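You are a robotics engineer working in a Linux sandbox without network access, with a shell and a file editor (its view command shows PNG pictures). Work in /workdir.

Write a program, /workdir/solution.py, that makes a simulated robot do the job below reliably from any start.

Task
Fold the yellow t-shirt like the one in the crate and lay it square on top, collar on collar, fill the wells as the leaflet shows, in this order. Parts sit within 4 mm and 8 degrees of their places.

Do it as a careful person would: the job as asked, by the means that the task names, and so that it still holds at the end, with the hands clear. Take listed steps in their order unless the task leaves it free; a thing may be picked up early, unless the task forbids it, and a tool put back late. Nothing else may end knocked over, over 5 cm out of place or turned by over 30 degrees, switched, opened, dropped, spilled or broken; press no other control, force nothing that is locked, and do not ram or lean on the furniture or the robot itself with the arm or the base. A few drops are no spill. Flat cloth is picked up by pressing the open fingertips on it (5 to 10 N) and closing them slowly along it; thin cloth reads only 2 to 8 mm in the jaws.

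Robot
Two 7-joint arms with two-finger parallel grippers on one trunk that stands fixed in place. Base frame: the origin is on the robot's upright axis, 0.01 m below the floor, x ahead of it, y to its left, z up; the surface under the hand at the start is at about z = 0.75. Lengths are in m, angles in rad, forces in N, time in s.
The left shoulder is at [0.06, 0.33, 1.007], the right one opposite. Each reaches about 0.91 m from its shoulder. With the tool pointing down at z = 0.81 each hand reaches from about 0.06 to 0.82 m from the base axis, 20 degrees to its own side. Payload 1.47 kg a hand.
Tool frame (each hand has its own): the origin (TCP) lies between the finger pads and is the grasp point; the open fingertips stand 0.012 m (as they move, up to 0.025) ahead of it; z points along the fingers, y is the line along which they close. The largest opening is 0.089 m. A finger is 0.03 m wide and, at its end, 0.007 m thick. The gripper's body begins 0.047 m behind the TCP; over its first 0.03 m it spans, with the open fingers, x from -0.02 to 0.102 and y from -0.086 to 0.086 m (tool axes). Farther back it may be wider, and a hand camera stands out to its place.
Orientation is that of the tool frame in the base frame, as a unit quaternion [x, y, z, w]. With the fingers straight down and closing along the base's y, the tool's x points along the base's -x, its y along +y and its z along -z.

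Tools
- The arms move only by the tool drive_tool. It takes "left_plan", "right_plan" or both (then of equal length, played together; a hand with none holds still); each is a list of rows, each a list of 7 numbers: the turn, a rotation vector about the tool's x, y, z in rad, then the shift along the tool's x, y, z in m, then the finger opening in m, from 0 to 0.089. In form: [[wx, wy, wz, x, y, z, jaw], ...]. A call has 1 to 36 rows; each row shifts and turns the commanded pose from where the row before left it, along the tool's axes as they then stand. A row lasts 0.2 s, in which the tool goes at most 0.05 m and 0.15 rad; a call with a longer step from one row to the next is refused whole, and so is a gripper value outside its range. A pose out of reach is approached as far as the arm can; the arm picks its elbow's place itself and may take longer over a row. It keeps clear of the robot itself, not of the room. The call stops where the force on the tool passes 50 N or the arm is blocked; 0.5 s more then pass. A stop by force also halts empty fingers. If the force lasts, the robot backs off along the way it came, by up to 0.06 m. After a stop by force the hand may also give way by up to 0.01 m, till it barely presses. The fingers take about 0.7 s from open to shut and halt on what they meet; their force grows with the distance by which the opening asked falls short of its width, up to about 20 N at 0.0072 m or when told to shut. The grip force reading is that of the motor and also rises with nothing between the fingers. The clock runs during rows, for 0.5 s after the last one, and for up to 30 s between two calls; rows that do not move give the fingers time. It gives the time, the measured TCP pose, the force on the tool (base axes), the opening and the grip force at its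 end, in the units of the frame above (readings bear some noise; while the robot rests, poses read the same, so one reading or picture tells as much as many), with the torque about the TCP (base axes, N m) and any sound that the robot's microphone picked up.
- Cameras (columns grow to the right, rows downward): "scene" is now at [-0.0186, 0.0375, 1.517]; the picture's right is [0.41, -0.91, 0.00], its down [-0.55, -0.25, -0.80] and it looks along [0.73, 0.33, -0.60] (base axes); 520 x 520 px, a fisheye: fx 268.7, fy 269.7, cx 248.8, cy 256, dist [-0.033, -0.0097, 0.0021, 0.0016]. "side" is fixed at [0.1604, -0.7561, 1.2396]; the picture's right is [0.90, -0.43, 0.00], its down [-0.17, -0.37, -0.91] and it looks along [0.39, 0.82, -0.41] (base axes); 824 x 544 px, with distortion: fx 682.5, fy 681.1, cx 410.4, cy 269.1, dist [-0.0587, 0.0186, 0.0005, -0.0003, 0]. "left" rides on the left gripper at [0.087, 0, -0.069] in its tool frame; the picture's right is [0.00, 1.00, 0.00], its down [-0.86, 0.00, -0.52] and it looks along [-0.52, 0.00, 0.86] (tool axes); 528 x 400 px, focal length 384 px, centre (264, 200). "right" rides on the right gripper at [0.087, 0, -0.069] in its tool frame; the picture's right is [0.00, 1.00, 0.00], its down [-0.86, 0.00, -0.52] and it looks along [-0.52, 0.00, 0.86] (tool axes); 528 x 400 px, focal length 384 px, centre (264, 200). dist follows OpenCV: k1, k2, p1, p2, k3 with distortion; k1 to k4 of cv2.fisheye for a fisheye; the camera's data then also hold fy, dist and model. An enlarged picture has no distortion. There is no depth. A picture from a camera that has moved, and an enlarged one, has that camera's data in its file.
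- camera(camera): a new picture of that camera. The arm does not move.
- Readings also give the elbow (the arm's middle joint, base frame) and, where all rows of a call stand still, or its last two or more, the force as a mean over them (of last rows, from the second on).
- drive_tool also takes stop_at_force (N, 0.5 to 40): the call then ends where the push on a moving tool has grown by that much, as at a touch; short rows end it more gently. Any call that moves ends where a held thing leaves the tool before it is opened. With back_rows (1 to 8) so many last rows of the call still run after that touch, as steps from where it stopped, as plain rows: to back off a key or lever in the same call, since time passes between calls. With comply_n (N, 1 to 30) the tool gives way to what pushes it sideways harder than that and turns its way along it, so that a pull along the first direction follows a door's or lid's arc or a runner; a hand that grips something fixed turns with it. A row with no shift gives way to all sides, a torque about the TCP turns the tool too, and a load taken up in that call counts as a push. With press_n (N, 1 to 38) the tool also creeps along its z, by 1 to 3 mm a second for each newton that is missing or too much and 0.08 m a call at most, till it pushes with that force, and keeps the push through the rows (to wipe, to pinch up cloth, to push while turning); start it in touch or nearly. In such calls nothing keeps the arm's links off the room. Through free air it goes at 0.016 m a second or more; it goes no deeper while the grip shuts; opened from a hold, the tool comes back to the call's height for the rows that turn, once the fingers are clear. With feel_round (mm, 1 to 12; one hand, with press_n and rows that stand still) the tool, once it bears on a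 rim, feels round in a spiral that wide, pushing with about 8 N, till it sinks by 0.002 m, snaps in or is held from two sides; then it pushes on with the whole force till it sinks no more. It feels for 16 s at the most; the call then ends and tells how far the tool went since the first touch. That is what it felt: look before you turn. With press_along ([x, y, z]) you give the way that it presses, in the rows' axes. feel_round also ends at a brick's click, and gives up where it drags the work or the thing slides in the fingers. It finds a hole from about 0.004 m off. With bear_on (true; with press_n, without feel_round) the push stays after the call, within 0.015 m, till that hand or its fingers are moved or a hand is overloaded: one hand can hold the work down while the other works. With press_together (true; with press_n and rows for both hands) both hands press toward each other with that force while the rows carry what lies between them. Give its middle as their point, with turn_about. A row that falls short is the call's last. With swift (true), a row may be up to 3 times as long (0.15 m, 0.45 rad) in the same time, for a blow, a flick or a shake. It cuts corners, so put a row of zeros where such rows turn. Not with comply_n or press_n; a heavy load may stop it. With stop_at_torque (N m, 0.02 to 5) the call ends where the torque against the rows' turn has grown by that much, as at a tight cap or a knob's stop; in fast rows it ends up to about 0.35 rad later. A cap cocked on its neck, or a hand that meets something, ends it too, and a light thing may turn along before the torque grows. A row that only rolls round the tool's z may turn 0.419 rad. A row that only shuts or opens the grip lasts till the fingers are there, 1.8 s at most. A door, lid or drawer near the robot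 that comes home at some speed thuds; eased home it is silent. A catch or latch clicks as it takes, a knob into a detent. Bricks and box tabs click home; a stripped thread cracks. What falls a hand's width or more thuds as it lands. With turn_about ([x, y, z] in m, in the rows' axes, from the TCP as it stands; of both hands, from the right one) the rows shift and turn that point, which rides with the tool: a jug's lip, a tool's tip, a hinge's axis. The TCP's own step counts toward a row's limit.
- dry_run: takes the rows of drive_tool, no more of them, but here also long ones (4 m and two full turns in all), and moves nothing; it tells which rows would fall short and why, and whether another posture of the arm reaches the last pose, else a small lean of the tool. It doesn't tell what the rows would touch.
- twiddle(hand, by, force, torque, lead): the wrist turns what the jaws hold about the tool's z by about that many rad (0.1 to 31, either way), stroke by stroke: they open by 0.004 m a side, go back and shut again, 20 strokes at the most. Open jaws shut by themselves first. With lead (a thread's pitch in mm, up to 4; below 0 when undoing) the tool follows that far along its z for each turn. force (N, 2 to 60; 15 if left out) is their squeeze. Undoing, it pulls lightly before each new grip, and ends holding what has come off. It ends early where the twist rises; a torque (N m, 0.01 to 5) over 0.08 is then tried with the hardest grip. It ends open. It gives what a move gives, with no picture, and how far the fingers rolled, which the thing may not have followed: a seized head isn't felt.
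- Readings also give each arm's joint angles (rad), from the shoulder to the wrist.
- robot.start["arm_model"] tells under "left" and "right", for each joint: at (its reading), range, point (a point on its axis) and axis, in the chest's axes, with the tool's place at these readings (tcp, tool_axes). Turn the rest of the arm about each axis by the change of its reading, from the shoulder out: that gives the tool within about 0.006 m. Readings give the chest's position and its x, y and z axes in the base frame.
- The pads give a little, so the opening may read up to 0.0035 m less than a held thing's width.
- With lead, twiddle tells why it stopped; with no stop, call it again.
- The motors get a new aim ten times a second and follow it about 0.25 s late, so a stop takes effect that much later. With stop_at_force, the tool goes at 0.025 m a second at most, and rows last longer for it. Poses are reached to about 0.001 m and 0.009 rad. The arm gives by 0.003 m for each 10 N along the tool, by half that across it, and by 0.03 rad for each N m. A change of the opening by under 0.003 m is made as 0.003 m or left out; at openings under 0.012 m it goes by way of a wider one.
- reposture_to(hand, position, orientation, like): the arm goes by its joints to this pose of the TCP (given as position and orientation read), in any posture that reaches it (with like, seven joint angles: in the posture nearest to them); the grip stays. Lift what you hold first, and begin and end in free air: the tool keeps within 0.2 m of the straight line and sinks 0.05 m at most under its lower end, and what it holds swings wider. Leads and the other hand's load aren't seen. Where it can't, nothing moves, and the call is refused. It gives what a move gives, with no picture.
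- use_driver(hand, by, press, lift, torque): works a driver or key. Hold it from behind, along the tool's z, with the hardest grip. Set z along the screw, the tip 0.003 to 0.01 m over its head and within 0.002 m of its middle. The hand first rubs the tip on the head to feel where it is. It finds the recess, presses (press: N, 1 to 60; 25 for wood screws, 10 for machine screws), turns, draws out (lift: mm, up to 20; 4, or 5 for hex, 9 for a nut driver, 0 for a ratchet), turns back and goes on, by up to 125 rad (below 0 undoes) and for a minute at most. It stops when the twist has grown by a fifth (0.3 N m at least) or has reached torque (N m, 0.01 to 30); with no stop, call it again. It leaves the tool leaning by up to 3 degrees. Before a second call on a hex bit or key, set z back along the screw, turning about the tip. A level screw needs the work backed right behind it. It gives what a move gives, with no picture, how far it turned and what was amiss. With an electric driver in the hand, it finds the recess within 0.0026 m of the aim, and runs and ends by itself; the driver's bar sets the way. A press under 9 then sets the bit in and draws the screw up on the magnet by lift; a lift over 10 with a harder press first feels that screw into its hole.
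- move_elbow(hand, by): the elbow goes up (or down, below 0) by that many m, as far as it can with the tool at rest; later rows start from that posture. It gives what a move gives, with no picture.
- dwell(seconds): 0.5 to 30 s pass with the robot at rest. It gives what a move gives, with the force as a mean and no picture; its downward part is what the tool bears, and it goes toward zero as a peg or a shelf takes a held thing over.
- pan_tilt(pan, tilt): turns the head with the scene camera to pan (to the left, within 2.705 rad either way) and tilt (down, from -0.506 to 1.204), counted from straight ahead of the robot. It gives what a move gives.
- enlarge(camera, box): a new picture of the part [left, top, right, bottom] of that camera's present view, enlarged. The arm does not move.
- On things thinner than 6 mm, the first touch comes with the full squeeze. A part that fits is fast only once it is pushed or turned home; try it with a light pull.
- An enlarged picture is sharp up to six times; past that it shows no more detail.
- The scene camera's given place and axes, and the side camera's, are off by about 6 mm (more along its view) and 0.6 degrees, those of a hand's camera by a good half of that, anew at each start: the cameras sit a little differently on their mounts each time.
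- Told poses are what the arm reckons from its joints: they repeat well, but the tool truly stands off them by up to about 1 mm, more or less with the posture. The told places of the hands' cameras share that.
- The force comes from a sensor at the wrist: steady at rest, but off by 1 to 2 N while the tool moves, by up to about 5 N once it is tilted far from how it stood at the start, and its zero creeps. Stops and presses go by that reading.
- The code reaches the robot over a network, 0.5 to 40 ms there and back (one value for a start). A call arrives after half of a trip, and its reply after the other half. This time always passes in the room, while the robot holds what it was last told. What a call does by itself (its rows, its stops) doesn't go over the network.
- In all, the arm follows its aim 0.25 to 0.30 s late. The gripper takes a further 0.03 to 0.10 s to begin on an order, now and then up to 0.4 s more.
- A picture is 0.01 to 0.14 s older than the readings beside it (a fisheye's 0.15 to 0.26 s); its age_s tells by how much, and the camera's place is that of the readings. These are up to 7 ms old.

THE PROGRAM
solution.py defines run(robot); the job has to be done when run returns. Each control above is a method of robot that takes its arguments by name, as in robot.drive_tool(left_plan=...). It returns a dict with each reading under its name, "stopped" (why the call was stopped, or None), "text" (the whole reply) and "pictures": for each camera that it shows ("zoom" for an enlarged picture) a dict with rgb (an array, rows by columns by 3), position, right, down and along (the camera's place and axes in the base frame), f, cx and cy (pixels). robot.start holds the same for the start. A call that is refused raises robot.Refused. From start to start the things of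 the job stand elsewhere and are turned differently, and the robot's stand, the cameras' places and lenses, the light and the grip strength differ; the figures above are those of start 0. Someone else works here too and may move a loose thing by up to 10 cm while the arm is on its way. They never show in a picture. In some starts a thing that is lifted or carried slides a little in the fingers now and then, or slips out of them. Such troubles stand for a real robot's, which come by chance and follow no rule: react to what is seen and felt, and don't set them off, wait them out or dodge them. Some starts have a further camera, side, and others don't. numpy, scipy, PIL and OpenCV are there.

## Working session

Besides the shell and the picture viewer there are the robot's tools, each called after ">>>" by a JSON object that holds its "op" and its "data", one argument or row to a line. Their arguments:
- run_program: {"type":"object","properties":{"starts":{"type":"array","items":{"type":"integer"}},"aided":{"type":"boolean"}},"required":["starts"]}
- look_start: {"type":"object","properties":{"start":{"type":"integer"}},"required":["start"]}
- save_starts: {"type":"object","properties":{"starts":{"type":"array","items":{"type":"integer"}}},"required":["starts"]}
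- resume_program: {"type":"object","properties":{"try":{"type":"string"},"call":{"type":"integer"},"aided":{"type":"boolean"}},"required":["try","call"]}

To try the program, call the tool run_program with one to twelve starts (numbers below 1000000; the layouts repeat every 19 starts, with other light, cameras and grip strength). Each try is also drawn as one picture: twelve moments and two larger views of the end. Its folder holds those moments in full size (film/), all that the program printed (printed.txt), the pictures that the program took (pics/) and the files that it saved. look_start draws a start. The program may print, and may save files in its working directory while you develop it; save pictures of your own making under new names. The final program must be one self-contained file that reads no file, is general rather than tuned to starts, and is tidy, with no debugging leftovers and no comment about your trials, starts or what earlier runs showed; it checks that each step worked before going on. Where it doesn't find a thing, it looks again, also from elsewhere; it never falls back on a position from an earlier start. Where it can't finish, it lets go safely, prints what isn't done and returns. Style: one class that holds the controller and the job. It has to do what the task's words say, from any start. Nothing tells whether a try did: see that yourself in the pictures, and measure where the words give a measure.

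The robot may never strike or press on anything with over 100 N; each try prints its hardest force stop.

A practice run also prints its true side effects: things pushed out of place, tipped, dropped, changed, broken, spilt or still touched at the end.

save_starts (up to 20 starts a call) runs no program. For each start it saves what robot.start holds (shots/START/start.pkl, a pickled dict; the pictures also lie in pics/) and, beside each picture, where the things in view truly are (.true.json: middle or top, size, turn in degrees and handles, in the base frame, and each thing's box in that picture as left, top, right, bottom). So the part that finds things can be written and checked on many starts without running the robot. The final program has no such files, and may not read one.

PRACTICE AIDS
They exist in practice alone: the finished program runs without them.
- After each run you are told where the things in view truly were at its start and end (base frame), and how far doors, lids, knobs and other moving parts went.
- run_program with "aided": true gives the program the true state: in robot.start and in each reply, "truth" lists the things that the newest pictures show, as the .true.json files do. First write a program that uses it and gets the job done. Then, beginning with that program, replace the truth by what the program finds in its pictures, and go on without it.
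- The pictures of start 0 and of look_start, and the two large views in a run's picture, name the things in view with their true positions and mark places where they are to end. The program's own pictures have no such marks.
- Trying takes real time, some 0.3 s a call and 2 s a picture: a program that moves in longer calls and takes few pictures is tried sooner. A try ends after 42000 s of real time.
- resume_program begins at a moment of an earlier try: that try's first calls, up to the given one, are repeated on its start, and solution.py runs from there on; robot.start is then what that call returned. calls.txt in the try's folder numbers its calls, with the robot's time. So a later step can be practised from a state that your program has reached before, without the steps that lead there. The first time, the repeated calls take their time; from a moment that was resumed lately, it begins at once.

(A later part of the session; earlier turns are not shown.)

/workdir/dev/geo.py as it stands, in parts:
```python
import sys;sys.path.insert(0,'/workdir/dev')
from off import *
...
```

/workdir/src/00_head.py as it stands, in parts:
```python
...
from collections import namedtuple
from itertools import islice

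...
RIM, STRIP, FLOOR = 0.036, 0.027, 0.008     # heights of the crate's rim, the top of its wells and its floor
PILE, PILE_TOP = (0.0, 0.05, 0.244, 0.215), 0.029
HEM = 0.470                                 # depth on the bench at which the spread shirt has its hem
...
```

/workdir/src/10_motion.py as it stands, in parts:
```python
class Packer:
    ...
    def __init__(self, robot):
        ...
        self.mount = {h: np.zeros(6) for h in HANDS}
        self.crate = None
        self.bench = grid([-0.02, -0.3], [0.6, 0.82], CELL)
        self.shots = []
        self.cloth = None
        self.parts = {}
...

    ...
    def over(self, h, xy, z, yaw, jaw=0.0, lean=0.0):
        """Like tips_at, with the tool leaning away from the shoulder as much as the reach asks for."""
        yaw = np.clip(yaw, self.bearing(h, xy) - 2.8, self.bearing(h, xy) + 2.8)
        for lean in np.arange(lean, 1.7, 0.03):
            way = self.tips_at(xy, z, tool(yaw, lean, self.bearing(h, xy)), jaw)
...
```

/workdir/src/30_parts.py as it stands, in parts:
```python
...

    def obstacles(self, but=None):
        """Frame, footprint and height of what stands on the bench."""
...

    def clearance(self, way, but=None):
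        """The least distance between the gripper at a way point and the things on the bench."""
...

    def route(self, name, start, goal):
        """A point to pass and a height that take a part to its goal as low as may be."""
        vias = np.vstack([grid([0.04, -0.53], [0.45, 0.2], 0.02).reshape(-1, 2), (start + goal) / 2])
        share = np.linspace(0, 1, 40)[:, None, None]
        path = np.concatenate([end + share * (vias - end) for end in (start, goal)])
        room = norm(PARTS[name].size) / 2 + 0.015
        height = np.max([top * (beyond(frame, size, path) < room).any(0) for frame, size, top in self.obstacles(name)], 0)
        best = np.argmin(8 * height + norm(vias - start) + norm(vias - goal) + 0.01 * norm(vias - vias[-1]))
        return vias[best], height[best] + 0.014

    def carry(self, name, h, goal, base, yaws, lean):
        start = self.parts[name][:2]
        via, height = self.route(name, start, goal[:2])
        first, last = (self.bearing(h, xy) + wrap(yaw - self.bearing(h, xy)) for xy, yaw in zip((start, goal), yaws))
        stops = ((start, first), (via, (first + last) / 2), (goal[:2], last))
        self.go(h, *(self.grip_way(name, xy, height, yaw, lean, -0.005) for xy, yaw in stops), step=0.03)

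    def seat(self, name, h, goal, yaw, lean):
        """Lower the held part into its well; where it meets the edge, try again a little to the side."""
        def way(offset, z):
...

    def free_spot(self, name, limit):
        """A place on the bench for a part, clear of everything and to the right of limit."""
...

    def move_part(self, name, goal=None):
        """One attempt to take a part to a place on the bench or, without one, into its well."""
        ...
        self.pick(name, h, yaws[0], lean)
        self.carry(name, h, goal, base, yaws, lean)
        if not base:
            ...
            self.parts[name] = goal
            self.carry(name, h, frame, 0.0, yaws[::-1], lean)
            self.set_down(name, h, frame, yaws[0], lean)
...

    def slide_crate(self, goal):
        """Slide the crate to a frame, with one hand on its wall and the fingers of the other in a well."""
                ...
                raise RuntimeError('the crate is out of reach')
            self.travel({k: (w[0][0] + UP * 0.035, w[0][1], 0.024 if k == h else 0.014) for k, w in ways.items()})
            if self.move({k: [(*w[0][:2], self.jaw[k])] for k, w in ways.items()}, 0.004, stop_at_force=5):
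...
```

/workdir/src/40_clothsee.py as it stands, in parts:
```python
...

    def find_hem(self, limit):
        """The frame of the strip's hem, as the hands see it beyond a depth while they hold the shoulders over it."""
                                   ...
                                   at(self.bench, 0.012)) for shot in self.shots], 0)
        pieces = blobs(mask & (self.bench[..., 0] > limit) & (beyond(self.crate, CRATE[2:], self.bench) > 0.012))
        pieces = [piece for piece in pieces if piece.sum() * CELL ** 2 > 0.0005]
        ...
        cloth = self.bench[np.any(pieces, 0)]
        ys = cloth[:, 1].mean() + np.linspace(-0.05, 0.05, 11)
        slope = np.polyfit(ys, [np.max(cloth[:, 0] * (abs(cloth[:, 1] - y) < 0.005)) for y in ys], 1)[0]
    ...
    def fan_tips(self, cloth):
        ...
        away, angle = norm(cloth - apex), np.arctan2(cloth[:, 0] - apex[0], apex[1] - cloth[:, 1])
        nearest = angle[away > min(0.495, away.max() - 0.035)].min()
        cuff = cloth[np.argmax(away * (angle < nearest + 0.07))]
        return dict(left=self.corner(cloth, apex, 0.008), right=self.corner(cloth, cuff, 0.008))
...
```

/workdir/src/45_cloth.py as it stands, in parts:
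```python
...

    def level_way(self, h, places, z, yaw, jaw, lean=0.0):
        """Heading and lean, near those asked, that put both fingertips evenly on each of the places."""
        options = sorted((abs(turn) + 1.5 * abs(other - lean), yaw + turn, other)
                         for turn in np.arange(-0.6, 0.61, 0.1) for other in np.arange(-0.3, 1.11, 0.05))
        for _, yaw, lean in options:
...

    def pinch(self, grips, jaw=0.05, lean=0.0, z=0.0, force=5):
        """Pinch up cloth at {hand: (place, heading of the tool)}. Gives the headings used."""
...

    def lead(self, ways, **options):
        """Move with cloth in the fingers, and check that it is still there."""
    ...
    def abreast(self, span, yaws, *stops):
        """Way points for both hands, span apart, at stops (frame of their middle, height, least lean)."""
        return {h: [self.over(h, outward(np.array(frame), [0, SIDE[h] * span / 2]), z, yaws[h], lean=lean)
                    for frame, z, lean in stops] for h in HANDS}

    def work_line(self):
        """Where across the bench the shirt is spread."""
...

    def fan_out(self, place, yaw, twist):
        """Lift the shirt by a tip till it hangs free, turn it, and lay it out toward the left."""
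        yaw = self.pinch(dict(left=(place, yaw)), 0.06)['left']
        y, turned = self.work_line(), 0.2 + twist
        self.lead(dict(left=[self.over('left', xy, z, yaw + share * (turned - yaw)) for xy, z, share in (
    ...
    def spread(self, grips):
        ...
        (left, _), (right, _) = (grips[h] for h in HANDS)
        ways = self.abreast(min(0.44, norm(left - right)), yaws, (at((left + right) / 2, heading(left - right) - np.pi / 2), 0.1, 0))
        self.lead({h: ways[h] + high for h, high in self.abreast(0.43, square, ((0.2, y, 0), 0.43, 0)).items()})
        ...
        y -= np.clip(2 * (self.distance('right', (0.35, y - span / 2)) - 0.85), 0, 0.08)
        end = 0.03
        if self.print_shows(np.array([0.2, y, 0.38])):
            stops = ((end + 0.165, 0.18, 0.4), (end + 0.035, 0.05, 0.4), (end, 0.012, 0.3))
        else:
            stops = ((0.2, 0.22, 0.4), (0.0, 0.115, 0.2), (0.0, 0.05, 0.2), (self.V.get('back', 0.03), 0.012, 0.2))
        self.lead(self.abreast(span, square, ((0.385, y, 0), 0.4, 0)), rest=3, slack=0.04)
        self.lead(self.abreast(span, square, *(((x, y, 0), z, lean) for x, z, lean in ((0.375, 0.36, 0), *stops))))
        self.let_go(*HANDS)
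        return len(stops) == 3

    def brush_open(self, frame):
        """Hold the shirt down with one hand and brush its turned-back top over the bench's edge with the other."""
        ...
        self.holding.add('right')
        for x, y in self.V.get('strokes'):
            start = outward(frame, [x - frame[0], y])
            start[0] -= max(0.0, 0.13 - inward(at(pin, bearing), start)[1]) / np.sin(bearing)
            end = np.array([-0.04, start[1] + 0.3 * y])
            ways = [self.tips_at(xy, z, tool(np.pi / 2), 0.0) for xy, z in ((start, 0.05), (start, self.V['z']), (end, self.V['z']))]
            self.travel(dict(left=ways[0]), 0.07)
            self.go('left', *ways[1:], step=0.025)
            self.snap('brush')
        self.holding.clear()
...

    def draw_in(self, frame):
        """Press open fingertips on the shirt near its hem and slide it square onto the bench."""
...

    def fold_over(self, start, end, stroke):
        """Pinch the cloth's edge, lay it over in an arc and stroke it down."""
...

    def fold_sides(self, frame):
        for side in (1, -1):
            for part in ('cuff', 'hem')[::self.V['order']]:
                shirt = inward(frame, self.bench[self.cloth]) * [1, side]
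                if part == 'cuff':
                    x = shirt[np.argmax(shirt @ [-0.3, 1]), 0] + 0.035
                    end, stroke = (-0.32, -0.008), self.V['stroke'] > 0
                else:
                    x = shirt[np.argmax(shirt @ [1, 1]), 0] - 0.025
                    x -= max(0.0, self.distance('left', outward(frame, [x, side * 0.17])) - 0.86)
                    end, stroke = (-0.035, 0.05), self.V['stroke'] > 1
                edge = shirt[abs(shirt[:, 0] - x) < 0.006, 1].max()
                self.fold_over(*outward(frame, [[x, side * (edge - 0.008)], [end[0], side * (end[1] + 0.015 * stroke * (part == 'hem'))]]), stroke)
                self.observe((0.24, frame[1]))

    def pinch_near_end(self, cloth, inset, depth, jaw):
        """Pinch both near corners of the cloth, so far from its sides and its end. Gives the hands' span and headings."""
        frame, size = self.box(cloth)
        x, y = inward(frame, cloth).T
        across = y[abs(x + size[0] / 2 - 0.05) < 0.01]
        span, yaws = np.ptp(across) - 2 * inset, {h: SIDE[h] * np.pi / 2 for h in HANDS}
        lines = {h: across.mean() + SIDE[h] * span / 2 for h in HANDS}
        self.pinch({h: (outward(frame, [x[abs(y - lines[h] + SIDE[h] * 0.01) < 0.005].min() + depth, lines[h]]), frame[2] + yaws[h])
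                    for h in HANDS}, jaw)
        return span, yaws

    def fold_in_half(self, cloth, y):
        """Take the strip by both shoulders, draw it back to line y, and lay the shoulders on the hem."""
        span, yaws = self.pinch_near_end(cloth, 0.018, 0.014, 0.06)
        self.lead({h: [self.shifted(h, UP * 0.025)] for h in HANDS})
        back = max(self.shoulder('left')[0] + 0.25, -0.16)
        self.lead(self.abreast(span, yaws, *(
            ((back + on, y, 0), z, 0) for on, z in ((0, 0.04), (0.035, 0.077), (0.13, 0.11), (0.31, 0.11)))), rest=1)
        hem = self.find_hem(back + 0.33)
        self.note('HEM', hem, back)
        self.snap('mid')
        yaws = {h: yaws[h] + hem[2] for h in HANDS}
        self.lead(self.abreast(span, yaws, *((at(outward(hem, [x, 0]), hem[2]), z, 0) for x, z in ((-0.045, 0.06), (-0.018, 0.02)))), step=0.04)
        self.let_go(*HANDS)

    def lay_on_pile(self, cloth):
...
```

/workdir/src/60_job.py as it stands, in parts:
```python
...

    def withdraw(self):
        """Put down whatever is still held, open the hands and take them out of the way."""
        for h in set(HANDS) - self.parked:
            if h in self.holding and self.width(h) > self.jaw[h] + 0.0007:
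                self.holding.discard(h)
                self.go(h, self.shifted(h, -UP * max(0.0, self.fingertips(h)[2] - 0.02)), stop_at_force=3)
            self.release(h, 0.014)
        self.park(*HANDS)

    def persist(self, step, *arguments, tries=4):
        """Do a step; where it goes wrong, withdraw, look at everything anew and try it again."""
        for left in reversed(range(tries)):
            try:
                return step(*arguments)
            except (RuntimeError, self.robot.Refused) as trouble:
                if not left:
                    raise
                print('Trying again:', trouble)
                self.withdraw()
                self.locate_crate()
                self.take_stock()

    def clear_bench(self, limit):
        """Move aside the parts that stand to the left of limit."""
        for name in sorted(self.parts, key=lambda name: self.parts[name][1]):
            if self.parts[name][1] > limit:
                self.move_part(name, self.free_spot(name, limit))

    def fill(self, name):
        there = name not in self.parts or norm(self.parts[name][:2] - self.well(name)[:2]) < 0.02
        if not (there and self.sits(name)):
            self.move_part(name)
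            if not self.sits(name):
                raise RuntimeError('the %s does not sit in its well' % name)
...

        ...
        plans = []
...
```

View /workdir/tmp/a.png

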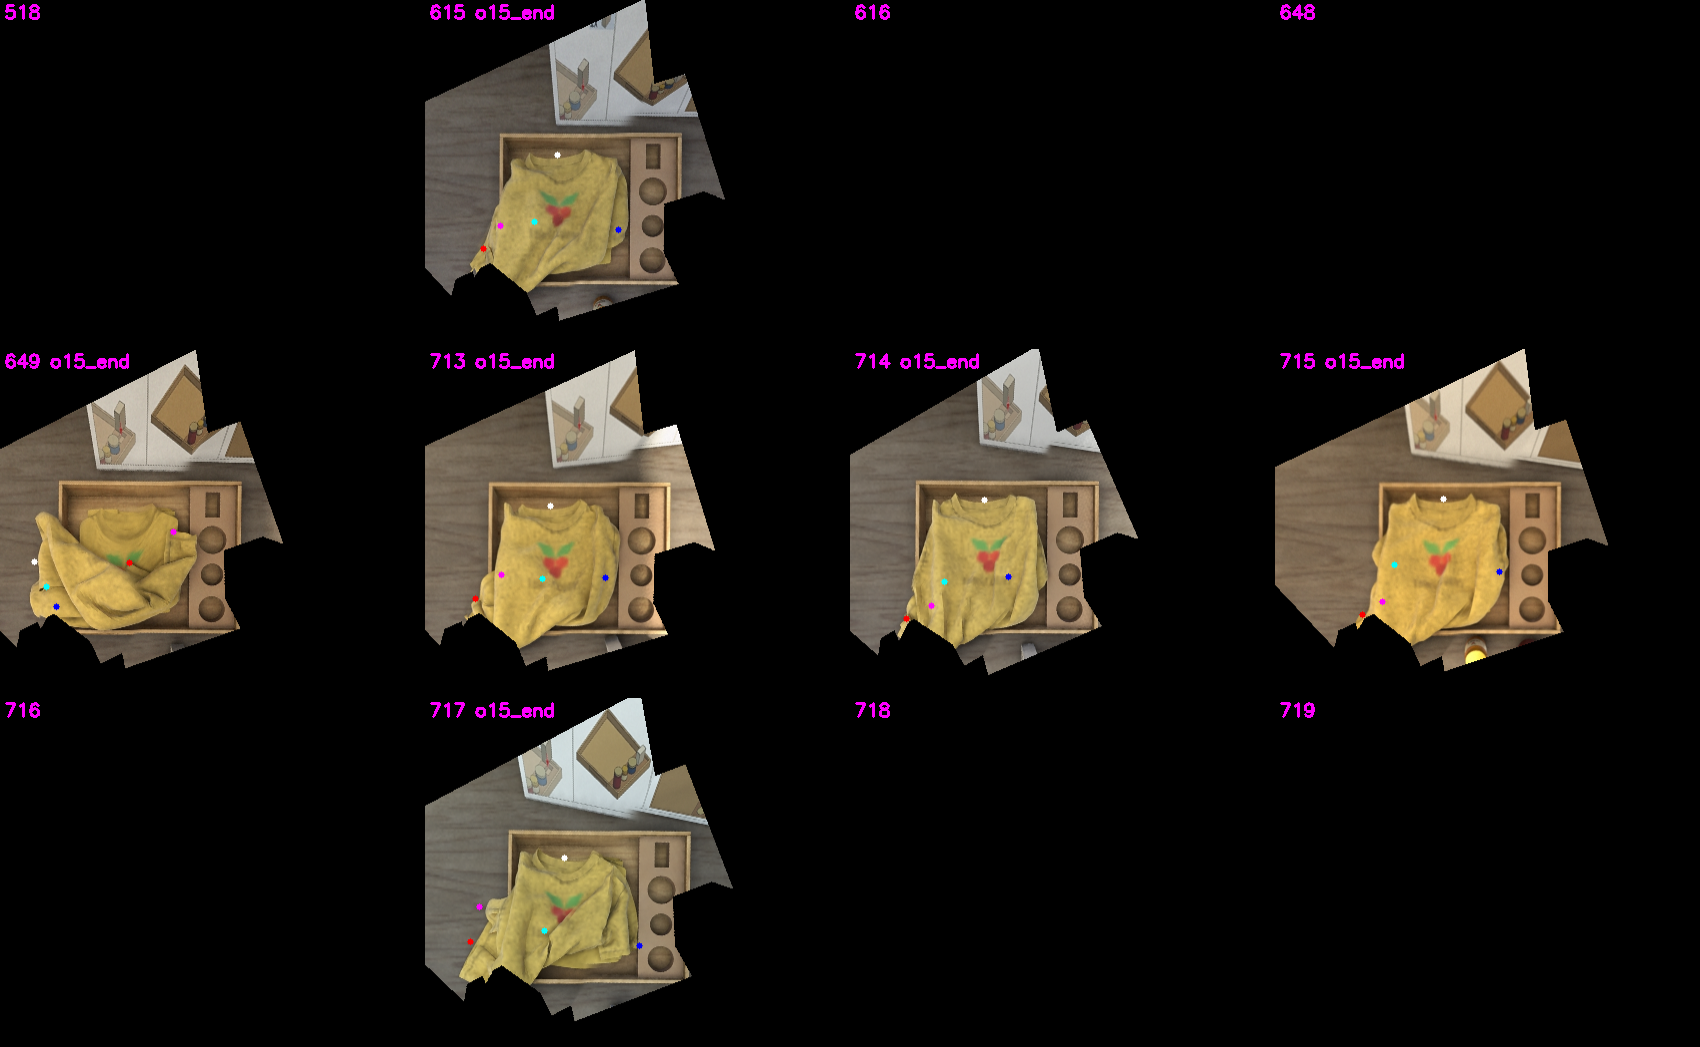

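```bash
cd /workdir
python - <<'E'
import sys;sys.path.insert(0,'/workdir/dev')
from ed import *
sub('src/00_head.py',("from itertools import islice","from itertools import cycle, islice, product"),("(0.0, 0.05, 0.244, 0.215)","(-0.003, 0.05, 0.244, 0.215)"))
sub('src/10_motion.py',("""        self.crate = None
""","""        self.crate = None
        self.berths = []
        self.line = self.fold_line = None
"""),
("""        for lean in np.arange(lean, 1.7, 0.03):""","""        for lean in np.arange(lean - 4 * max(0.0, 0.27 - self.distance(h, xy)), 1.7, 0.03):"""),
("leaning away from the shoulder as much","leaning from or toward the shoulder as much"))

put('src/30_parts.py',"    def obstacles(","    def clearance(",'''    def pile(self):
        return at(outward(self.crate, PILE[:2]), self.crate[2])

    def obstacles(self, but=None):
        """Frame, footprint and height of what stands on the bench."""
        things = [(self.crate, CRATE[2:], RIM), (self.pile(), np.add(PILE[2:], 0.02), PILE_TOP + 0.035 * ('shirt' in self.done))]
        if self.cloth is not None:
            things.append((*self.box(self.bench[self.cloth]), 0.08))
        return things + [(frame, PARTS[name].size, PARTS[name].height + FLOOR * (name in self.done))
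                         for name, frame in self.parts.items() if name != but]

''')
put('src/30_parts.py',"    def route(","    def seat(",'''    def route(self, name, start, goal):
        """Points, with heights, that take a part to its goal as low as may be."""
        vias = np.vstack([grid([0.04, -0.53], [0.42, 0.4], 0.02).reshape(-1, 2), (start + goal) / 2])
        share = np.linspace(0, 1, 60)[:, None, None]
        path = np.concatenate([start + share * (vias - start), vias + share * (goal - vias)])
        room = norm(PARTS[name].size) / 2 + 0.015
        tops = np.max([top * (beyond(frame, size, path) < room) for frame, size, top in self.obstacles(name)], 0)
        best = np.argmin(8 * tops.max(0) + norm(vias - start) + norm(vias - goal) + 0.01 * norm(vias - vias[-1]))
        path, tops = path[:, best], tops[:, best]
        steps = np.unique(np.cumsum(norm(np.diff(path, axis=0))) // 0.02, return_index=True)[1]
        return at(path, (tops - 2 * norm(path - path[:, None])).max(1) + 0.013)[[*steps, -1]]

    def carry(self, name, h, goal, yaws, lean):
        start = self.parts[name][:2]
        path = self.route(name, start, goal[:2])
        ends = (self.bearing(h, xy) + wrap(yaw - self.bearing(h, xy)) for xy, yaw in zip((start, goal), yaws))
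        self.go(h, *(self.grip_way(name, p[:2], p[2], yaw, lean, -0.005) for p, yaw in zip(path, np.linspace(*ends, len(path)))), step=0.03)

''')
put('src/30_parts.py',"    def free_spot(","    def move_part(",'''    def intrusion(self, name, points):
        """How far a part standing at these points reaches into the room that the shirt and the crate need."""
        rooms = [(np.array([0.3, self.line + 0.06, 0.0]), (0.8, 0.88))]
        for a, b in zip(self.berths, self.berths[1:]):
            rooms += [(frame, np.add(CRATE[2:], 0.016)) for frame in np.linspace(a, b, 4)[1:] if norm(a - b) > 0]
        return norm(PARTS[name].size) / 2 - np.min([beyond(frame, size, points) for frame, size in rooms], 0)

    def free_spot(self, name):
        """A place on the bench for a part, clear of everything."""
        spots = grid([0.05, -0.53], [0.36, 0.74], 0.01).reshape(-1, 2)
        room = np.min([beyond(frame, size, spots) for frame, size, _ in self.obstacles(name)], 0)
        cost = norm(spots - self.parts[name][:2]) - 30 * np.minimum(room, 0.062) + 100 * np.maximum(self.intrusion(name, spots), -0.01)
        cost += 10 * np.min([[max(0.78, self.distance(h, spot), self.distance(h, self.parts[name])) for spot in spots] for h in HANDS], 0)
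        return at(spots[cost.argmin()], 0.0)

''')
sub('src/30_parts.py',("self.carry(name, h, goal, base, yaws, lean)","self.carry(name, h, goal, yaws, lean)"),("self.carry(name, h, frame, 0.0, yaws[::-1], lean)","self.carry(name, h, frame, yaws[::-1], lean)"))
put('src/30_parts.py',"    def slide_crate(","            self.travel({k: (w[0][0]",'''    def crate_grip(self, goal):
        """The hand on the wall, and way points from where the crate is toward a goal, as far as the hands reach."""
        hole, far = PARTS['coffee tin'].well, norm(goal[:2] - self.crate[:2])
        for share in np.arange(1, min(0.9, 0.03 / far), -0.1):
            frames = self.crate, self.crate + share * (goal - self.crate)
            ways = dict(left=self.wall_grip('left', hole[0], frames),
                        right=[self.tips_at(outward(frame, hole[:2]), 0.014, tool(frame[2]), 0.026) for frame in frames])
            if ways['left'] and max(self.stretch('right', *way[:2]) for way in ways['right']) < WRIST_REACH:
                return 'left', ways
        for h in HANDS:
            ways = self.wall_grip(h, 0.0, (self.crate, self.crate + min(1.0, 0.07 / far) * (goal - self.crate)))
            if ways:
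                return h, {h: ways}
        raise RuntimeError('the crate is out of reach')

    def slide_crate(self, goal):
        """Slide the crate to a frame, with one hand on its wall and the fingers of the other in a well."""
        for _ in range(5):
            if norm(self.crate[:2] - goal[:2]) < 0.012:
                return
            h, ways = self.crate_grip(goal)
''')

put('src/40_clothsee.py',"        pieces = blobs(mask & (self.bench","        ys = cloth",'''        mask &= (self.bench[..., 0] > limit) & (beyond(self.crate, CRATE[2:], self.bench) > 0.012)
        pieces = [piece for piece in blobs(cv2.morphologyEx(mask, cv2.MORPH_OPEN, disc(4))) if piece.sum() * CELL ** 2 > 0.0005]
        if not pieces:
            raise RuntimeError('the hem does not show')
        cloth = self.bench[np.any(pieces, 0)]
''')
sub('src/40_clothsee.py',("min(0.495, away.max() - 0.035)","min(0.45, away.max() - 0.035)"),("angle < nearest + 0.07","angle < nearest + 0.1"),
("""    def find_hem(""",'''    def face_up(self):
        """Whether the last pictures show the print on the shirt."""
        red = [self.sample(shot, colours(shot['rgb'])['red'].astype(np.uint8), at(self.bench, 0.005)) for shot in self.shots]
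        return np.max(red, 0)[self.cloth].sum() * CELL ** 2 > 0.0007

    def overhang(self):
        """How far the cloth in the crate reaches beyond the pile's far, left, near and right edge."""
        pile, z = self.pile(), PILE_TOP + 0.012
        h = self.nearer(pile)
        self.shots = [self.look(h, pile[:2], 0.45, turn, 0.0, z) for turn in (0.6, -0.6)]
        XY = grid([-0.22, -0.22], [0.22, 0.22], CELL)
        votes = []
        for shot in self.shots:
            r, g, b = np.moveaxis(np.log(cv2.GaussianBlur(self.sample(shot, shot['rgb'], at(outward(pile, XY), z)), (0, 0), 1) + 4.0), -1, 0)
            tint = 2.5 * g - 1.5 * r - b
            votes.append(tint > np.median(tint[norm(XY) < 0.09]) - 0.25)
        cloth = XY[blobs(cv2.morphologyEx(np.any(votes, 0).astype(np.uint8), cv2.MORPH_OPEN, disc(2)))[0]]
        return np.concatenate([cloth.max(0), -cloth.min(0)]) - np.tile(PILE[2:], 2) / 2

    def find_hem('''))

f='src/45_cloth.py'
put(f,"    def work_line(","    def fan_out(","")
put(f,"    def pinch(","    def lead(",'''    def pinch(self, grips, jaw=0.05, z=0.0):
        """Pinch up cloth at {hand: (place, heading of the tool)}. Gives the headings used."""
        poses = {h: self.level_way(h, [xy], z, yaw, jaw) for h, (xy, yaw) in grips.items()}
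        for force in (5, 8, 10):
            ways = self.touch({h: self.tips_at(grips[h][0], z, tool(*poses[h]), jaw) for h in grips if h not in self.holding}, force)
            self.move({h: [(p, R, jaw), (p - R.apply(UP) * (self.tip(0) - self.tip(jaw)), R, 0.0)] for h, (p, R, _) in ways.items()})
            self.note('pinch', {h: (np.round(grips[h][0], 3).tolist(), np.round(poses[h], 2).tolist(), self.width(h)) for h in grips})
            self.holding |= {h for h in ways if self.width(h) > 0.0007}
            if self.holding >= set(grips):
                return {h: poses[h][0] for h in grips}
        raise RuntimeError('the fingers have missed the cloth')

''')
sub(f,("def level_way(self, h, places, z, yaw, jaw, lean=0.0):","def level_way(self, h, places, z, yaw, jaw):"),("abs(other - lean)","abs(other)"),("np.arange(-0.3, 1.11, 0.05)","np.arange(-0.4, 1.11, 0.05)"),("near those asked","near that heading and upright"))
put(f,"        end = 0.03\n","    def brush_open(",'''        if self.print_shows(np.array([0.2, y, 0.38])):
            stops = ((0.195, 0.18, 0.4), (0.065, 0.05, 0.4), (0.03, 0.012, 0.3))
        else:
            stops = self.V.get('near', ((0.195, 0.2, 0.4), (0.05, 0.115, 0.3), (0.15, 0.01, 0.3), (0.03, 0.008, 0.3)))
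        self.lead(self.abreast(span, square, ((0.385, y, 0), 0.4, 0)), rest=3, slack=0.04)
        self.lead(self.abreast(span, square, *(((x, y, 0), z, lean) for x, z, lean in ((0.375, 0.36, 0), *stops))))
        self.let_go(*HANDS)

''')
sub(f,("self.V.get('strokes')","((0.16, 0), (0.11, 0.11), (0.1, -0.08))"),("np.array([-0.04, start[1]","np.array([-0.03, start[1]"),("self.V['z']","0.008"),("*ways[1:], step=0.025)\n            self.snap('brush')","*ways[1:], step=0.025, slack=0.05)"),
("[self.tips_at(xy, z, tool(np.pi / 2), 0.0) for","[self.over('left', xy, z, np.pi / 2) for"))
put(f,"    def draw_in(","    def fold_over(",'''    def slide_cloth(self, place, goal, turn):
        """Press open fingertips on the shirt and slide it over the bench."""
        yaw, lean = self.level_way('left', [place, goal], 0.0, 0.0, 0.085)
        way = self.touch(dict(left=self.tips_at(place, 0.0, tool(yaw - turn, lean), 0.085)), 7)['left']
        p, R, jaw = self.tips_at(goal, 0.0, tool(yaw, lean), 0.085)
        self.go('left', way, (at(p[:2], way[0][2]), R, jaw), step=0.015, rest=1)
        self.go('left', self.shifted('left', UP * 0.15))

    def open_top(self):
        """Where the shirt's body lies flat, open its top and draw it onto the bench. Gives what fit_shirt gives."""
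        frame, body, top = self.fit_shirt()
        self.note('FIT', frame, body, top)
        if body > 0.02 or frame[0] > HEM - 0.04:
            return frame, body, top
        self.brush_open(frame)
        goal = np.array([HEM, max(frame[1], self.line - 0.02)])
        inset = [max(0.09, self.distance('left', goal) - 0.83), 0.0]
        self.slide_cloth(outward(frame, np.negative(inset)), goal - inset, -frame[2])
        self.observe((0.24, self.line))
        return self.fit_shirt()

    def unfold(self):
        """Bring the shirt to lie flat on its face, with its collar toward the robot. Gives its frame."""
        self.observe((0.22, self.line + 0.12))
        fans, respread = cycle(((1, 0.0), (1, -np.pi), (-1, 0.0))), False
        for attempt in range(self.V.get('rounds', 12)):
            frame, body, top = self.open_top()
            self.note('FIT', frame, body, top)
            cloth, face_up = self.bench[self.cloth], body < 0.02 and self.face_up()
            if body < 0.015 and top < 0.03 and not face_up:
                return frame
            tips = {side: self.corner(cloth, cloth[np.argmax(side * cloth[:, 1])], 0.008) for side in (1, -1)}
            respread = body < 0.02 and not face_up and not respread
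            if respread:
                self.spread({h: tips[SIDE[h]] for h in HANDS})
            else:
                side, twist = (-1, 0.0) if face_up else next(fans) if attempt else (0, -np.pi)
                self.fan_out(*tips[side] if side else self.loose_end(cloth), twist)
                self.spread(self.fan_tips(self.observe((0.22, self.line + 0.08))))
            self.observe((0.2, self.line))
        raise RuntimeError('the shirt does not come to lie flat')

''')
put(f,"    def fold_sides(",None,'''    def fold_sides(self, frame):
        """Fold in the sleeve, and then whatever else lies too far out, on one side and then on the other."""
        for side in (1, -1):
            for _ in range(4):
                shirt = inward(frame, self.bench[self.cloth]) * [1, side]
                x, edge = shirt[np.argmax(shirt @ [0.05, 1])]
                sleeve = x < -0.25 and edge > 0.16
                if sleeve:
                    x, end = shirt[np.argmax(shirt @ [-0.3, 1]), 0] + 0.035, self.V['cuff']
                elif edge + 0.05 * x > 0.11:
                    x = min(x, shirt[np.argmax(shirt @ [1, 1]), 0] - 0.025)
                    x -= max(0.0, self.distance('left', outward(frame, [x, side * edge])) - 0.855)
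                    end = x - 0.005, 0.055
                else:
                    break
                edge = shirt[abs(shirt[:, 0] - x) < 0.006, 1].max()
                self.fold_over(*outward(frame, np.multiply([(x, edge - 0.008), end], [1, side])), sleeve)
                self.observe((0.24, frame[1]))
        length, width = self.box(self.bench[self.cloth])[1]
        self.note('STRIP', length, width)
        if length < 0.42 or not 0.16 < width < 0.25:
            raise RuntimeError('the sides have not folded straight')

    def near_corners(self, inset, depth):
        """The frame between the near corners of the cloth, so far from its sides and its end, and their distance."""
        cloth = self.bench[self.cloth]
        frame, size = self.box(cloth)
        x, y = inward(frame, cloth).T
        across = y[abs(x + size[0] / 2 - 0.05) < 0.01]
        span = max(np.ptp(across) - 2 * inset, 0.135)
        left, right = (outward(frame, [x[abs(y - across.mean() - side * (span / 2 - 0.01)) < 0.005].min() + depth,
                                       across.mean() + side * span / 2]) for side in (1, -1))
        return at((left + right) / 2, heading(left - right) - np.pi / 2), span

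    def pinch_abreast(self, frame, span, jaw, z=0.0):
        self.pinch({h: (outward(frame, [0, SIDE[h] * span / 2]), frame[2] + OUTWARD[h]) for h in HANDS}, jaw, z)

    def draw_depth(self, y):
        """How far toward the robot the hands can draw the shirt along a line across the bench."""
        x, dy = self.shoulder('left')[:2] - [0, y + 0.075]
        return max(-0.14, x + np.sqrt(max(0.0, 0.175 ** 2 - dy ** 2)))

    def fold_in_half(self):
        """Take the strip by both shoulders, draw it back until its hem is in reach, and lay the shoulders on the hem."""
        frame, y = self.box(self.bench[self.cloth])[0], self.fold_line
        if abs(frame[1] - y) > 0.05:
            place = outward(frame, [0.06, 0])
            self.slide_cloth(place, np.array([place[0], y]), 0.0)
            self.observe((0.24, y))
        elif self.distance('right', (0.27, frame[1] - 0.075)) < 0.83:
            y = max(y, frame[1])
        grip, span = self.near_corners(0.018, 0.014)
        back = self.draw_depth(y)
        for _ in range(3):
            self.pinch_abreast(grip, span, 0.06)
            self.lead(self.abreast(span, OUTWARD, (grip, 0.02 + 0.3 * grip[0], 0), *(
                ((back + on, y, 0), z, 0) for on, z in ((0, 0.04), (0.035, 0.077), (0.13, 0.11), (0.31, 0.11)))), rest=1)
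            hem = self.find_hem(back + 0.33)
            self.note('HEM', hem, back)
            self.snap('mid')
            stops = [(at(outward(hem, [x, 0]), hem[2]), z, 0) for x, z in ((-0.045, 0.06), (self.V['hem'], 0.02))]
            self.lead(self.abreast(span, OUTWARD, *stops), step=0.04, slack=0.04)
            self.let_go(*HANDS)
            cloth = self.observe((0.16, y), 0.45)
            size, grip = self.box(cloth)[1], stops[-1][0]
            self.note('PACKET', *self.box(cloth), len(cloth) * CELL ** 2 / np.prod(size))
            if abs(size[0] - PILE[2]) < 0.025 and size[1] < PILE[3] + 0.02 and len(cloth) * CELL ** 2 > 0.82 * np.prod(size):
                return
        raise RuntimeError('the halves do not lie on each other')

    def lay_on_pile(self):
        """Take the folded shirt by the corners of its fold and lay it on the one in the crate, collar first."""
        frame, size = self.box(self.observe((0.16, self.fold_line), 0.45))
        grip, span = self.near_corners(self.V['inset'], 0.006)
        self.pinch_abreast(grip, span, 0.05)
        pile, hang = self.pile(), size[0] - 0.03

        def stop(base, x, z):
            return at(outward(base, [size[0] / 2 + x, 0]), base[2]), z, 0.0

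        high = hang + RIM + 0.03
        self.lead(self.abreast(span, OUTWARD, stop(frame, -hang, 0.04), stop(frame, -0.5 * hang, high),
                               *(stop(pile, x, high) for x in (-0.03, -0.01, -0.005, -0.005)),
                               *(stop(pile, -0.009 - back * hang, PILE_TOP + 0.012 + rise * hang)
                                 for back, rise in ((-0.02, 1), (0.2, 0.82), (0.6, 0.5), (0.95, 0.12), (1, 0)))), step=self.V['step'])
        self.holding.clear()
        back = at(-ray(pile[2]), 0.0)
        self.move({h: [self.shifted(h, back * x + UP * z, 0.024) for x, z in ((0.005, 0.006), (0.01, 0.008), (0.03, 0.008), (0.025, 0.09))]
                   for h in HANDS}, 0.03)
        self.cloth = None
''')
sub(f,("self.work_line()","self.line"),
("z, yaws[h], lean=lean)","z, frame[2] + yaws[h], lean=lean)"),
("""        ways = self.abreast(min(0.44, norm(left - right)), yaws, (at((left + right) / 2, heading(left - right) - np.pi / 2), 0.1, 0))""",
"""        frame = at((left + right) / 2, heading(left - right) - np.pi / 2)
        ways = self.abreast(min(0.44, norm(left - right)), {h: yaws[h] - frame[2] for h in HANDS}, (frame, 0.1, 0))"""))
sub('src/00_head.py',("UP = np","OUTWARD = dict(left=np.pi / 2, right=-np.pi / 2)     # headings of the tools with their cameras apart\nUP = np"))

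put('src/60_job.py',"    def withdraw(",None,'''    def withdraw(self):
        """Put down whatever is still held, open the hands and take them out of the way."""
        laden = [h for h in HANDS if h in self.holding and self.width(h) > self.jaw[h] + 0.0006][:1]
        for h in set(HANDS) - self.parked - set(laden):
            self.release(h, 0.014)
            self.park(h)
        for h in laden:
            tips = self.fingertips(h)
            if self.jaw[h] == 0 and (tips[2] > 0.03 or tips[0] < 0):
                stops = (tips[:2], 0.55), ((0.22, self.line - 0.1), 0.55), ((0.2, self.line + 0.1 * SIDE[h]), 0.05)
                self.go(h, *(self.over(h, xy, z, self.yaw(h)) for xy, z in stops), slack=np.inf)
            self.holding.discard(h)
            self.go(h, self.shifted(h, -UP * max(0.0, self.fingertips(h)[2] - 0.02)), stop_at_force=3, slack=np.inf)
            self.release(h, 0.014)
            self.park(h)

    def persist(self, step, *arguments, tries=4):
        """Do a step; where it goes wrong, withdraw, look at everything anew and try it again."""
        for left in reversed(range(tries)):
            try:
                return step(*arguments)
            except (RuntimeError, self.robot.Refused) as trouble:
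                if not left:
                    raise
                print('Trying again:', trouble)
                self.withdraw()
                if self.crate is not None:
                    self.locate_crate()
                    self.take_stock()

    def plan_bench(self):
        """Choose where to spread and halve the shirt, and where to have the crate meanwhile, for both hands to reach.
        The berths are the crate's frames in turn: as found, out of the shirt's way, on its way, and taking the shirt."""
        def slid(x, y):
            return at(outward(self.crate, [x, y]), self.crate[2])

        def cost(plan):
            x, y, line = plan
            short = [self.distance(h, outward(slid(x, y), [0.115, PILE[1] + SIDE[h] * 0.075])) - 0.885 for h in HANDS]
            short += [self.distance('right', (self.draw_depth(line) + 0.41, line - 0.075)) - 0.83, wall + y + 0.17 - line]
            return 20 * np.maximum(short, 0).sum() + 0.1 * (y != aside) + 0.3 * (y + abs(line - self.line)) - 2 * x

        wall, shifts = self.crate[1] + CRATE[3] / 2, np.arange(0, -0.205, -0.01)
        far = np.array([self.distance('right', (0.25, wall + shift + 0.22)) for shift in shifts])
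        aside = 0.0 if far[0] < 0.88 else shifts[np.argmin(abs(far - 0.84))]
        self.line = np.clip(self.shoulder('left')[1] - 0.13, wall + aside + 0.31, wall + aside + 0.4)
        x, y, self.fold_line = min(product((0, -0.04, -0.08), aside + np.arange(0, 0.27, 0.02),
                                           self.line + np.arange(-0.14, 0.11, 0.02)), key=cost)
        self.berths = [slid(0, 0), slid(0, aside), slid(0, y), slid(x, y)]
        self.note('PLAN', aside, x, y, self.line, self.fold_line, cost((x, y, self.fold_line)))

    def make_room(self):
        """Move aside the parts that are in the way, and the crate if need be."""
        for name in PARTS:
            if name not in self.parts:
                raise RuntimeError('the %s is nowhere in sight' % name)
        self.observe((0.22, self.berths[0][1] + 0.6))
        for name in sorted(self.parts, key=lambda name: self.parts[name][1]):
            if self.intrusion(name, self.parts[name][:2]) > 0:
                self.move_part(name, self.free_spot(name))
        self.slide_crate(self.berths[1])

    def pack_shirt(self):
        self.fold_sides(self.unfold())
        self.fold_in_half()
        self.locate_crate()
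        for berth in self.berths[2:]:
            self.persist(self.slide_crate, berth)
        self.lay_on_pile()
        self.note('OVER', self.overhang())
        self.end()
        self.done.append('shirt')

    def fill(self, name):
        there = name not in self.parts or norm(self.parts[name][:2] - self.well(name)[:2]) < 0.02
        if not (there and self.sits(name)):
            self.move_part(name)
            if not self.sits(name):
                raise RuntimeError('the %s does not sit in its well' % name)
        self.done.append(name)
        self.parts[name] = self.well(name)

    def work(self):
        self.persist(self.survey, tries=3)
        self.take_stock()
        self.plan_bench()
        self.persist(self.make_room, tries=6)
        self.persist(self.pack_shirt, tries=self.V.get('tries', 4))
        for berth in self.berths[2], self.berths[0]:
            self.persist(self.slide_crate, berth)
        for name in PARTS:
            self.persist(self.fill, name, tries=5)

    def run(self):
        for step in self.work, self.withdraw:
            try:
                step()
            except (RuntimeError, self.robot.Refused) as trouble:
                print('Stopped:', trouble)
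        missing = [name for name in ('shirt', *PARTS) if name not in self.done]
        print('Not packed: ' + ', '.join(missing) if missing else 'The crate is packed.')
''')
E
cat > dev/hooks.py <<'E'

import os, pickle, time, traceback, sys
START = int(os.getcwd().split('start')[-1].split('_')[0]) if 'start' in os.getcwd() else -1
class Dev(Packer):
    V = {}; count = 0; t0 = time.time()
    def snap(self, name):
        r = self.robot.camera(camera='scene'); self.count += 1
        cv2.imwrite('c%02d_%s.png' % (self.count, name), r['pictures']['scene']['rgb'][..., ::-1])
        self.tell(name, r)
        if name == 'mid': self.dump(name)
    def tell(self, name, r):
        for t in r.get('truth') or []:
            if t['name'] == 'yellow t-shirt':
                self.keys = self.local(t['own_corners'] + [t['neck']])
                self.note('TRUE', name, '%.0fmin' % ((time.time() - self.t0) / 60), np.round(1000 * self.keys).astype(int).tolist(), t['lies_open'], 'top', t['top_z'] - self.origin[2])
                if name == 'end': self.note('BOXTRUE', np.round(1000 * inward(self.pile(), self.local(t['corners'] + [t['neck']])[:, :2])).astype(int).tolist())
    def dump(self, name):
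        pickle.dump({k: v for k, v in self.__dict__.items() if k not in ('robot', 'bench', 'last')}, open('o%02d_%s.pkl' % (self.count, name), 'wb'))
    def restore(self, f):
        self.__dict__.update(pickle.load(open('/workdir/runs/' + f, 'rb')))
        self.model = self.model or pickle.load(open('/workdir/shots/0/start.pkl', 'rb'))['arm_model']
    def end(self, name='end'):
        self.count += 1; self.tell(name, self.robot.camera(camera=self.shots[0]['hand'])); self.dump(name)
    def observe(self, *a, **k):
        P = super().observe(*a, **k); self.end('obs')
        return P
    def withdraw(self):
        if sys.exc_info()[1]: print('   AT', [(f.name, f.lineno) for f in traceback.extract_tb(sys.exc_info()[2])]); self.snap('trouble')
        super().withdraw()
    def work(self):
        try: super().work()
        except Exception: print('   AT', [(f.name, f.lineno) for f in traceback.extract_tb(sys.exc_info()[2])]); self.snap('trouble'); raise
E
cat > dev/d3.py <<'E'

def run(robot):
    b = Dev(robot); k = START % 12
    b.V = dict(cuff=[(-0.32, -0.028), (-0.345, -0.022), (-0.335, -0.04)][k % 3], hem=[-0.018, -0.028][k % 2], inset=[0.022, 0.03][k // 2 % 2], step=[0.07, 0.1][k // 6], rounds=4, tries=1); b.note(b.V)
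    b.run()
E
sh mk.sh dev/hooks.py dev/d3.py dev/tail.py && python - <<'E'
import sys;sys.path.insert(0,'/workdir/dev')
from geo import *
from cm import load
seen=set()
for s in sorted(map(int,os.listdir('/workdir/shots')),key=lambda s:(s%19,s)):
    b=world(s)
    if b and s%19 not in seen and len(b.parts)==4:
        seen.add(s%19);print(s%19,end=' ');b.plan_bench();b.cloth=norm(b.bench-b.heap)<0.11
        for name in sorted(b.parts, key=lambda name: b.parts[name][1]):
            if b.intrusion(name, b.parts[name][:2]) > 0:
                g=b.free_spot(name)
                try: pl=b.plan_grip(name,g,0.0)[:2]
                except Exception as e: pl=e
                print('      ',name,b.parts[name][:2].round(2),g[:2].round(2),pl,b.route(name,b.parts[name][:2],g[:2])[:,2].max().round(3));b.parts[name]=g
for f in sorted(glob.glob('/workdir/runs/02[56]_start*/o02_obs.pkl')):
    b=load(f);g=b.fan_tips(b.bench[b.cloth]);print(f[-15:-12],(1000*norm(b.keys[[2,1],:2]-g['right'][0])).astype(int),end='; ')
for f in sorted(glob.glob('/workdir/runs/026_start*/o*_mid.pkl')):
    b=load(f);S={s['hand']:s for s in b.shots};b.picture=S.get;print(f[-15:-12],b.find_hem(max(b.shoulder('left')[0]+.25,-.16)+.33),b.keys[:2,:2].mean(0))
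E
```

```text
0 [0] PLAN -0.06 0 -0.06 0.25 0.17 0.006
       honey jar [0.09 0.06] [ 0.06 -0.17] ('right', np.float64(0.0)) 0.013
1 [0] PLAN -0.2 0 -0.2 0.11 -0.03 0.2827
       soap carton [ 0.08 -0.2 ] [ 0.07 -0.52] ('right', np.float64(0.0)) 0.049
       honey jar [0.16 0.12] [0.11 0.65] ('left', np.float64(0.4)) 0.013
2 [0] PLAN 0.0 -0.04 0.0 0.31 0.19 0.116
       nut tin [ 0.07 -0.38] [ 0.05 -0.41] ('right', np.float64(0.0)) 0.013
       coffee tin [ 0.06 -0.26] [ 0.14 -0.44] ('right', np.float64(0.0)) 0.049
       soap carton [ 0.06 -0.11] [ 0.23 -0.44] ('right', np.float64(0.0)) 0.049
       honey jar [0.07 0.04] [ 0.07 -0.5 ] ('right', np.float64(0.0)) 0.069
3 [0] PLAN 0.0 -0.08 0.0 0.31 0.23 0.184
       coffee tin [ 0.06 -0.25] [ 0.05 -0.42] ('right', np.float64(0.0)) 0.013
       soap carton [ 0.07 -0.09] [ 0.23 -0.44] ('right', np.float64(0.0)) 0.049
       honey jar [0.06 0.05] [ 0.32 -0.44] ('right', np.float64(0.30000000000000004)) 0.049
4 [0] PLAN -0.2 -0.08 -0.2 0.11 0.13 6.1643
       coffee tin [ 0.15 -0.47] [0.15 0.65] ('left', np.float64(0.1)) 0.093
       nut tin [ 0.06 -0.27] [0.06 0.65] ('left', np.float64(0.1)) 0.093
       soap carton [0.05 0.  ] [0.24 0.65] ('left', np.float64(0.5)) 0.093
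       honey jar [0.14 0.04] [0.11 0.73] ('left', np.float64(0.30000000000000004)) 0.108
5 [0] PLAN 0.0 -0.04 0.0 0.3298 0.3298 0.08
       coffee tin [ 0.07 -0.22] [ 0.05 -0.41] ('right', np.float64(0.0)) 0.013
       honey jar [ 0.06 -0.02] [ 0.24 -0.44] ('right', np.float64(0.0)) 0.049
6 [0] PLAN 0.0 -0.08 0.2 0.4 0.4 0.32
       soap carton [ 0.07 -0.15] [ 0.05 -0.32] ('right', np.float64(0.1)) 0.049
       honey jar [0.17 0.1 ] [ 0.17 -0.44] ('right', np.float64(0.0)) 0.049
7 [0] PLAN 0.0 0 0.0 0.31 0.29 0.006
       honey jar [0.11 0.09] [ 0.06 -0.11] ('right', np.float64(0.0)) 0.013
8 [0] PLAN 0.0 0 0.0 0.31 0.27 0.012
       soap carton [ 0.08 -0.1 ] [ 0.06 -0.11] ('right', np.float64(0.1)) 0.013
       coffee tin [ 0.08 -0.02] [ 0.06 -0.19] ('right', np.float64(0.0)) 0.049
9 [0] PLAN -0.08 0 -0.08 0.23 0.17 -0.006
       soap carton [ 0.08 -0.07] [ 0.06 -0.35] ('right', np.float64(0.0)) 0.049
       honey jar [0.04 0.03] [ 0.07 -0.19] ('right', np.float64(0.0)) 0.013
10 [0] PLAN 0.0 0 0.0 0.31 0.31 0.0
       honey jar [ 0.02 -0.04] [ 0.05 -0.22] ('right', np.float64(0.0)) 0.049
       coffee tin [0.11 0.07] [ 0.06 -0.31] ('right', np.float64(0.0)) 0.049
11 [0] PLAN 0.0 0 0.0 0.31 0.29 0.0546
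       soap carton [ 0.07 -0.06] [ 0.06 -0.11] ('right', np.float64(0.0)) 0.013
       honey jar [0.07 0.04] [ 0.06 -0.19] ('right', np.float64(0.0)) 0.049
12 [0] PLAN 0.0 0 0.0 0.31 0.19 0.036
       soap carton [ 0.09 -0.06] [ 0.16 -0.44] ('right', np.float64(0.0)) 0.049
13 [0] PLAN 0.0 0 0.0 0.31 0.31 0.0
       honey jar [ 0.05 -0.06] [ 0.07 -0.4 ] ('right', np.float64(0.0)) 0.049
       soap carton [0.06 0.05] [ 0.15 -0.44] ('right', np.float64(0.0)) 0.049
14 [0] PLAN 0.0 0 0.0 0.31 0.25 0.018
       honey jar [0.12 0.16] [ 0.06 -0.35] ('right', np.float64(0.0)) 0.049
15 [0] PLAN 0.0 0 0.0 0.31 0.25 0.018
       honey jar [ 0.07 -0.06] [ 0.13 -0.44] ('right', np.float64(0.0)) 0.049
16 [0] PLAN 0.0 -0.04 0.0 0.31 0.27 0.092
       nut tin [ 0.08 -0.37] [ 0.05 -0.41] ('right', np.float64(0.0)) 0.013
       soap carton [ 0.08 -0.12] [ 0.14 -0.44] ('right', np.float64(0.0)) 0.049
       honey jar [ 0.07 -0.03] [ 0.23 -0.44] ('right', np.float64(0.0)) 0.049
17 [0] PLAN -0.16 0 -0.16 0.15 0.09 -0.03
       soap carton [ 0.14 -0.43] [ 0.07 -0.43] ('right', np.float64(0.0)) 0.013
       coffee tin [ 0.07 -0.26] [ 0.06 -0.27] ('right', np.float64(0.0)) 0.013
       nut tin [ 0.05 -0.09] [ 0.05 -0.51] ('right', np.float64(0.0)) 0.049
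       honey jar [0.17 0.1 ] [0.17 0.69] ('left', np.float64(0.2)) 0.093
18 [0] PLAN 0.0 -0.08 0.0 0.31 0.25 0.178
       coffee tin [ 0.08 -0.24] [ 0.17 -0.44] ('right', np.float64(0.0)) 0.049
       soap carton [ 0.05 -0.12] [ 0.26 -0.44] ('right', np.float64(0.0)) 0.049
       honey jar [0.06 0.02] [ 0.11 -0.51] ('right', np.float64(0.0)) 0.069
342 [ 8 74]; 344 [ 18 213]; 345 [ 15 210]; 347 [ 13 241]; 391 [  5 251]; 406 [  9 233]; 468 [ 88 138]; 469 [  4 248]; 470 [ 26 187]; 471 [ 18 183]; 472 [ 46 131]; 518 [  9 224]; 615 [  4 235]; 616 [ 14 110]; 648 [19 51]; 649 [ 10 289]; 713 [ 46 136]; 714 [ 17 210]; 715 [  6 180]; 716 [52 63]; 717 [  5 164]; 718 [ 11 179]; 719 [109 142]; 518 [ 0.3445  0.304  -0.07  ] [0.3012 0.3039]
615 [0.315  0.2748 0.0255] [0.2841 0.2681]
649 [0.2425 0.4005 0.0127] [0.2301 0.3035]
713 [0.3167 0.2962 0.0331] [0.2973 0.2935]
714 [0.2783 0.2893 0.0064] [0.2478 0.295 ]
715 [0.2585 0.2435 0.0725] [0.224  0.2353]
717 [0.2741 0.2885 0.0522] [0.2608 0.2782]
718 [0.3297 0.2734 0.0573] [0.2916 0.2472]
```

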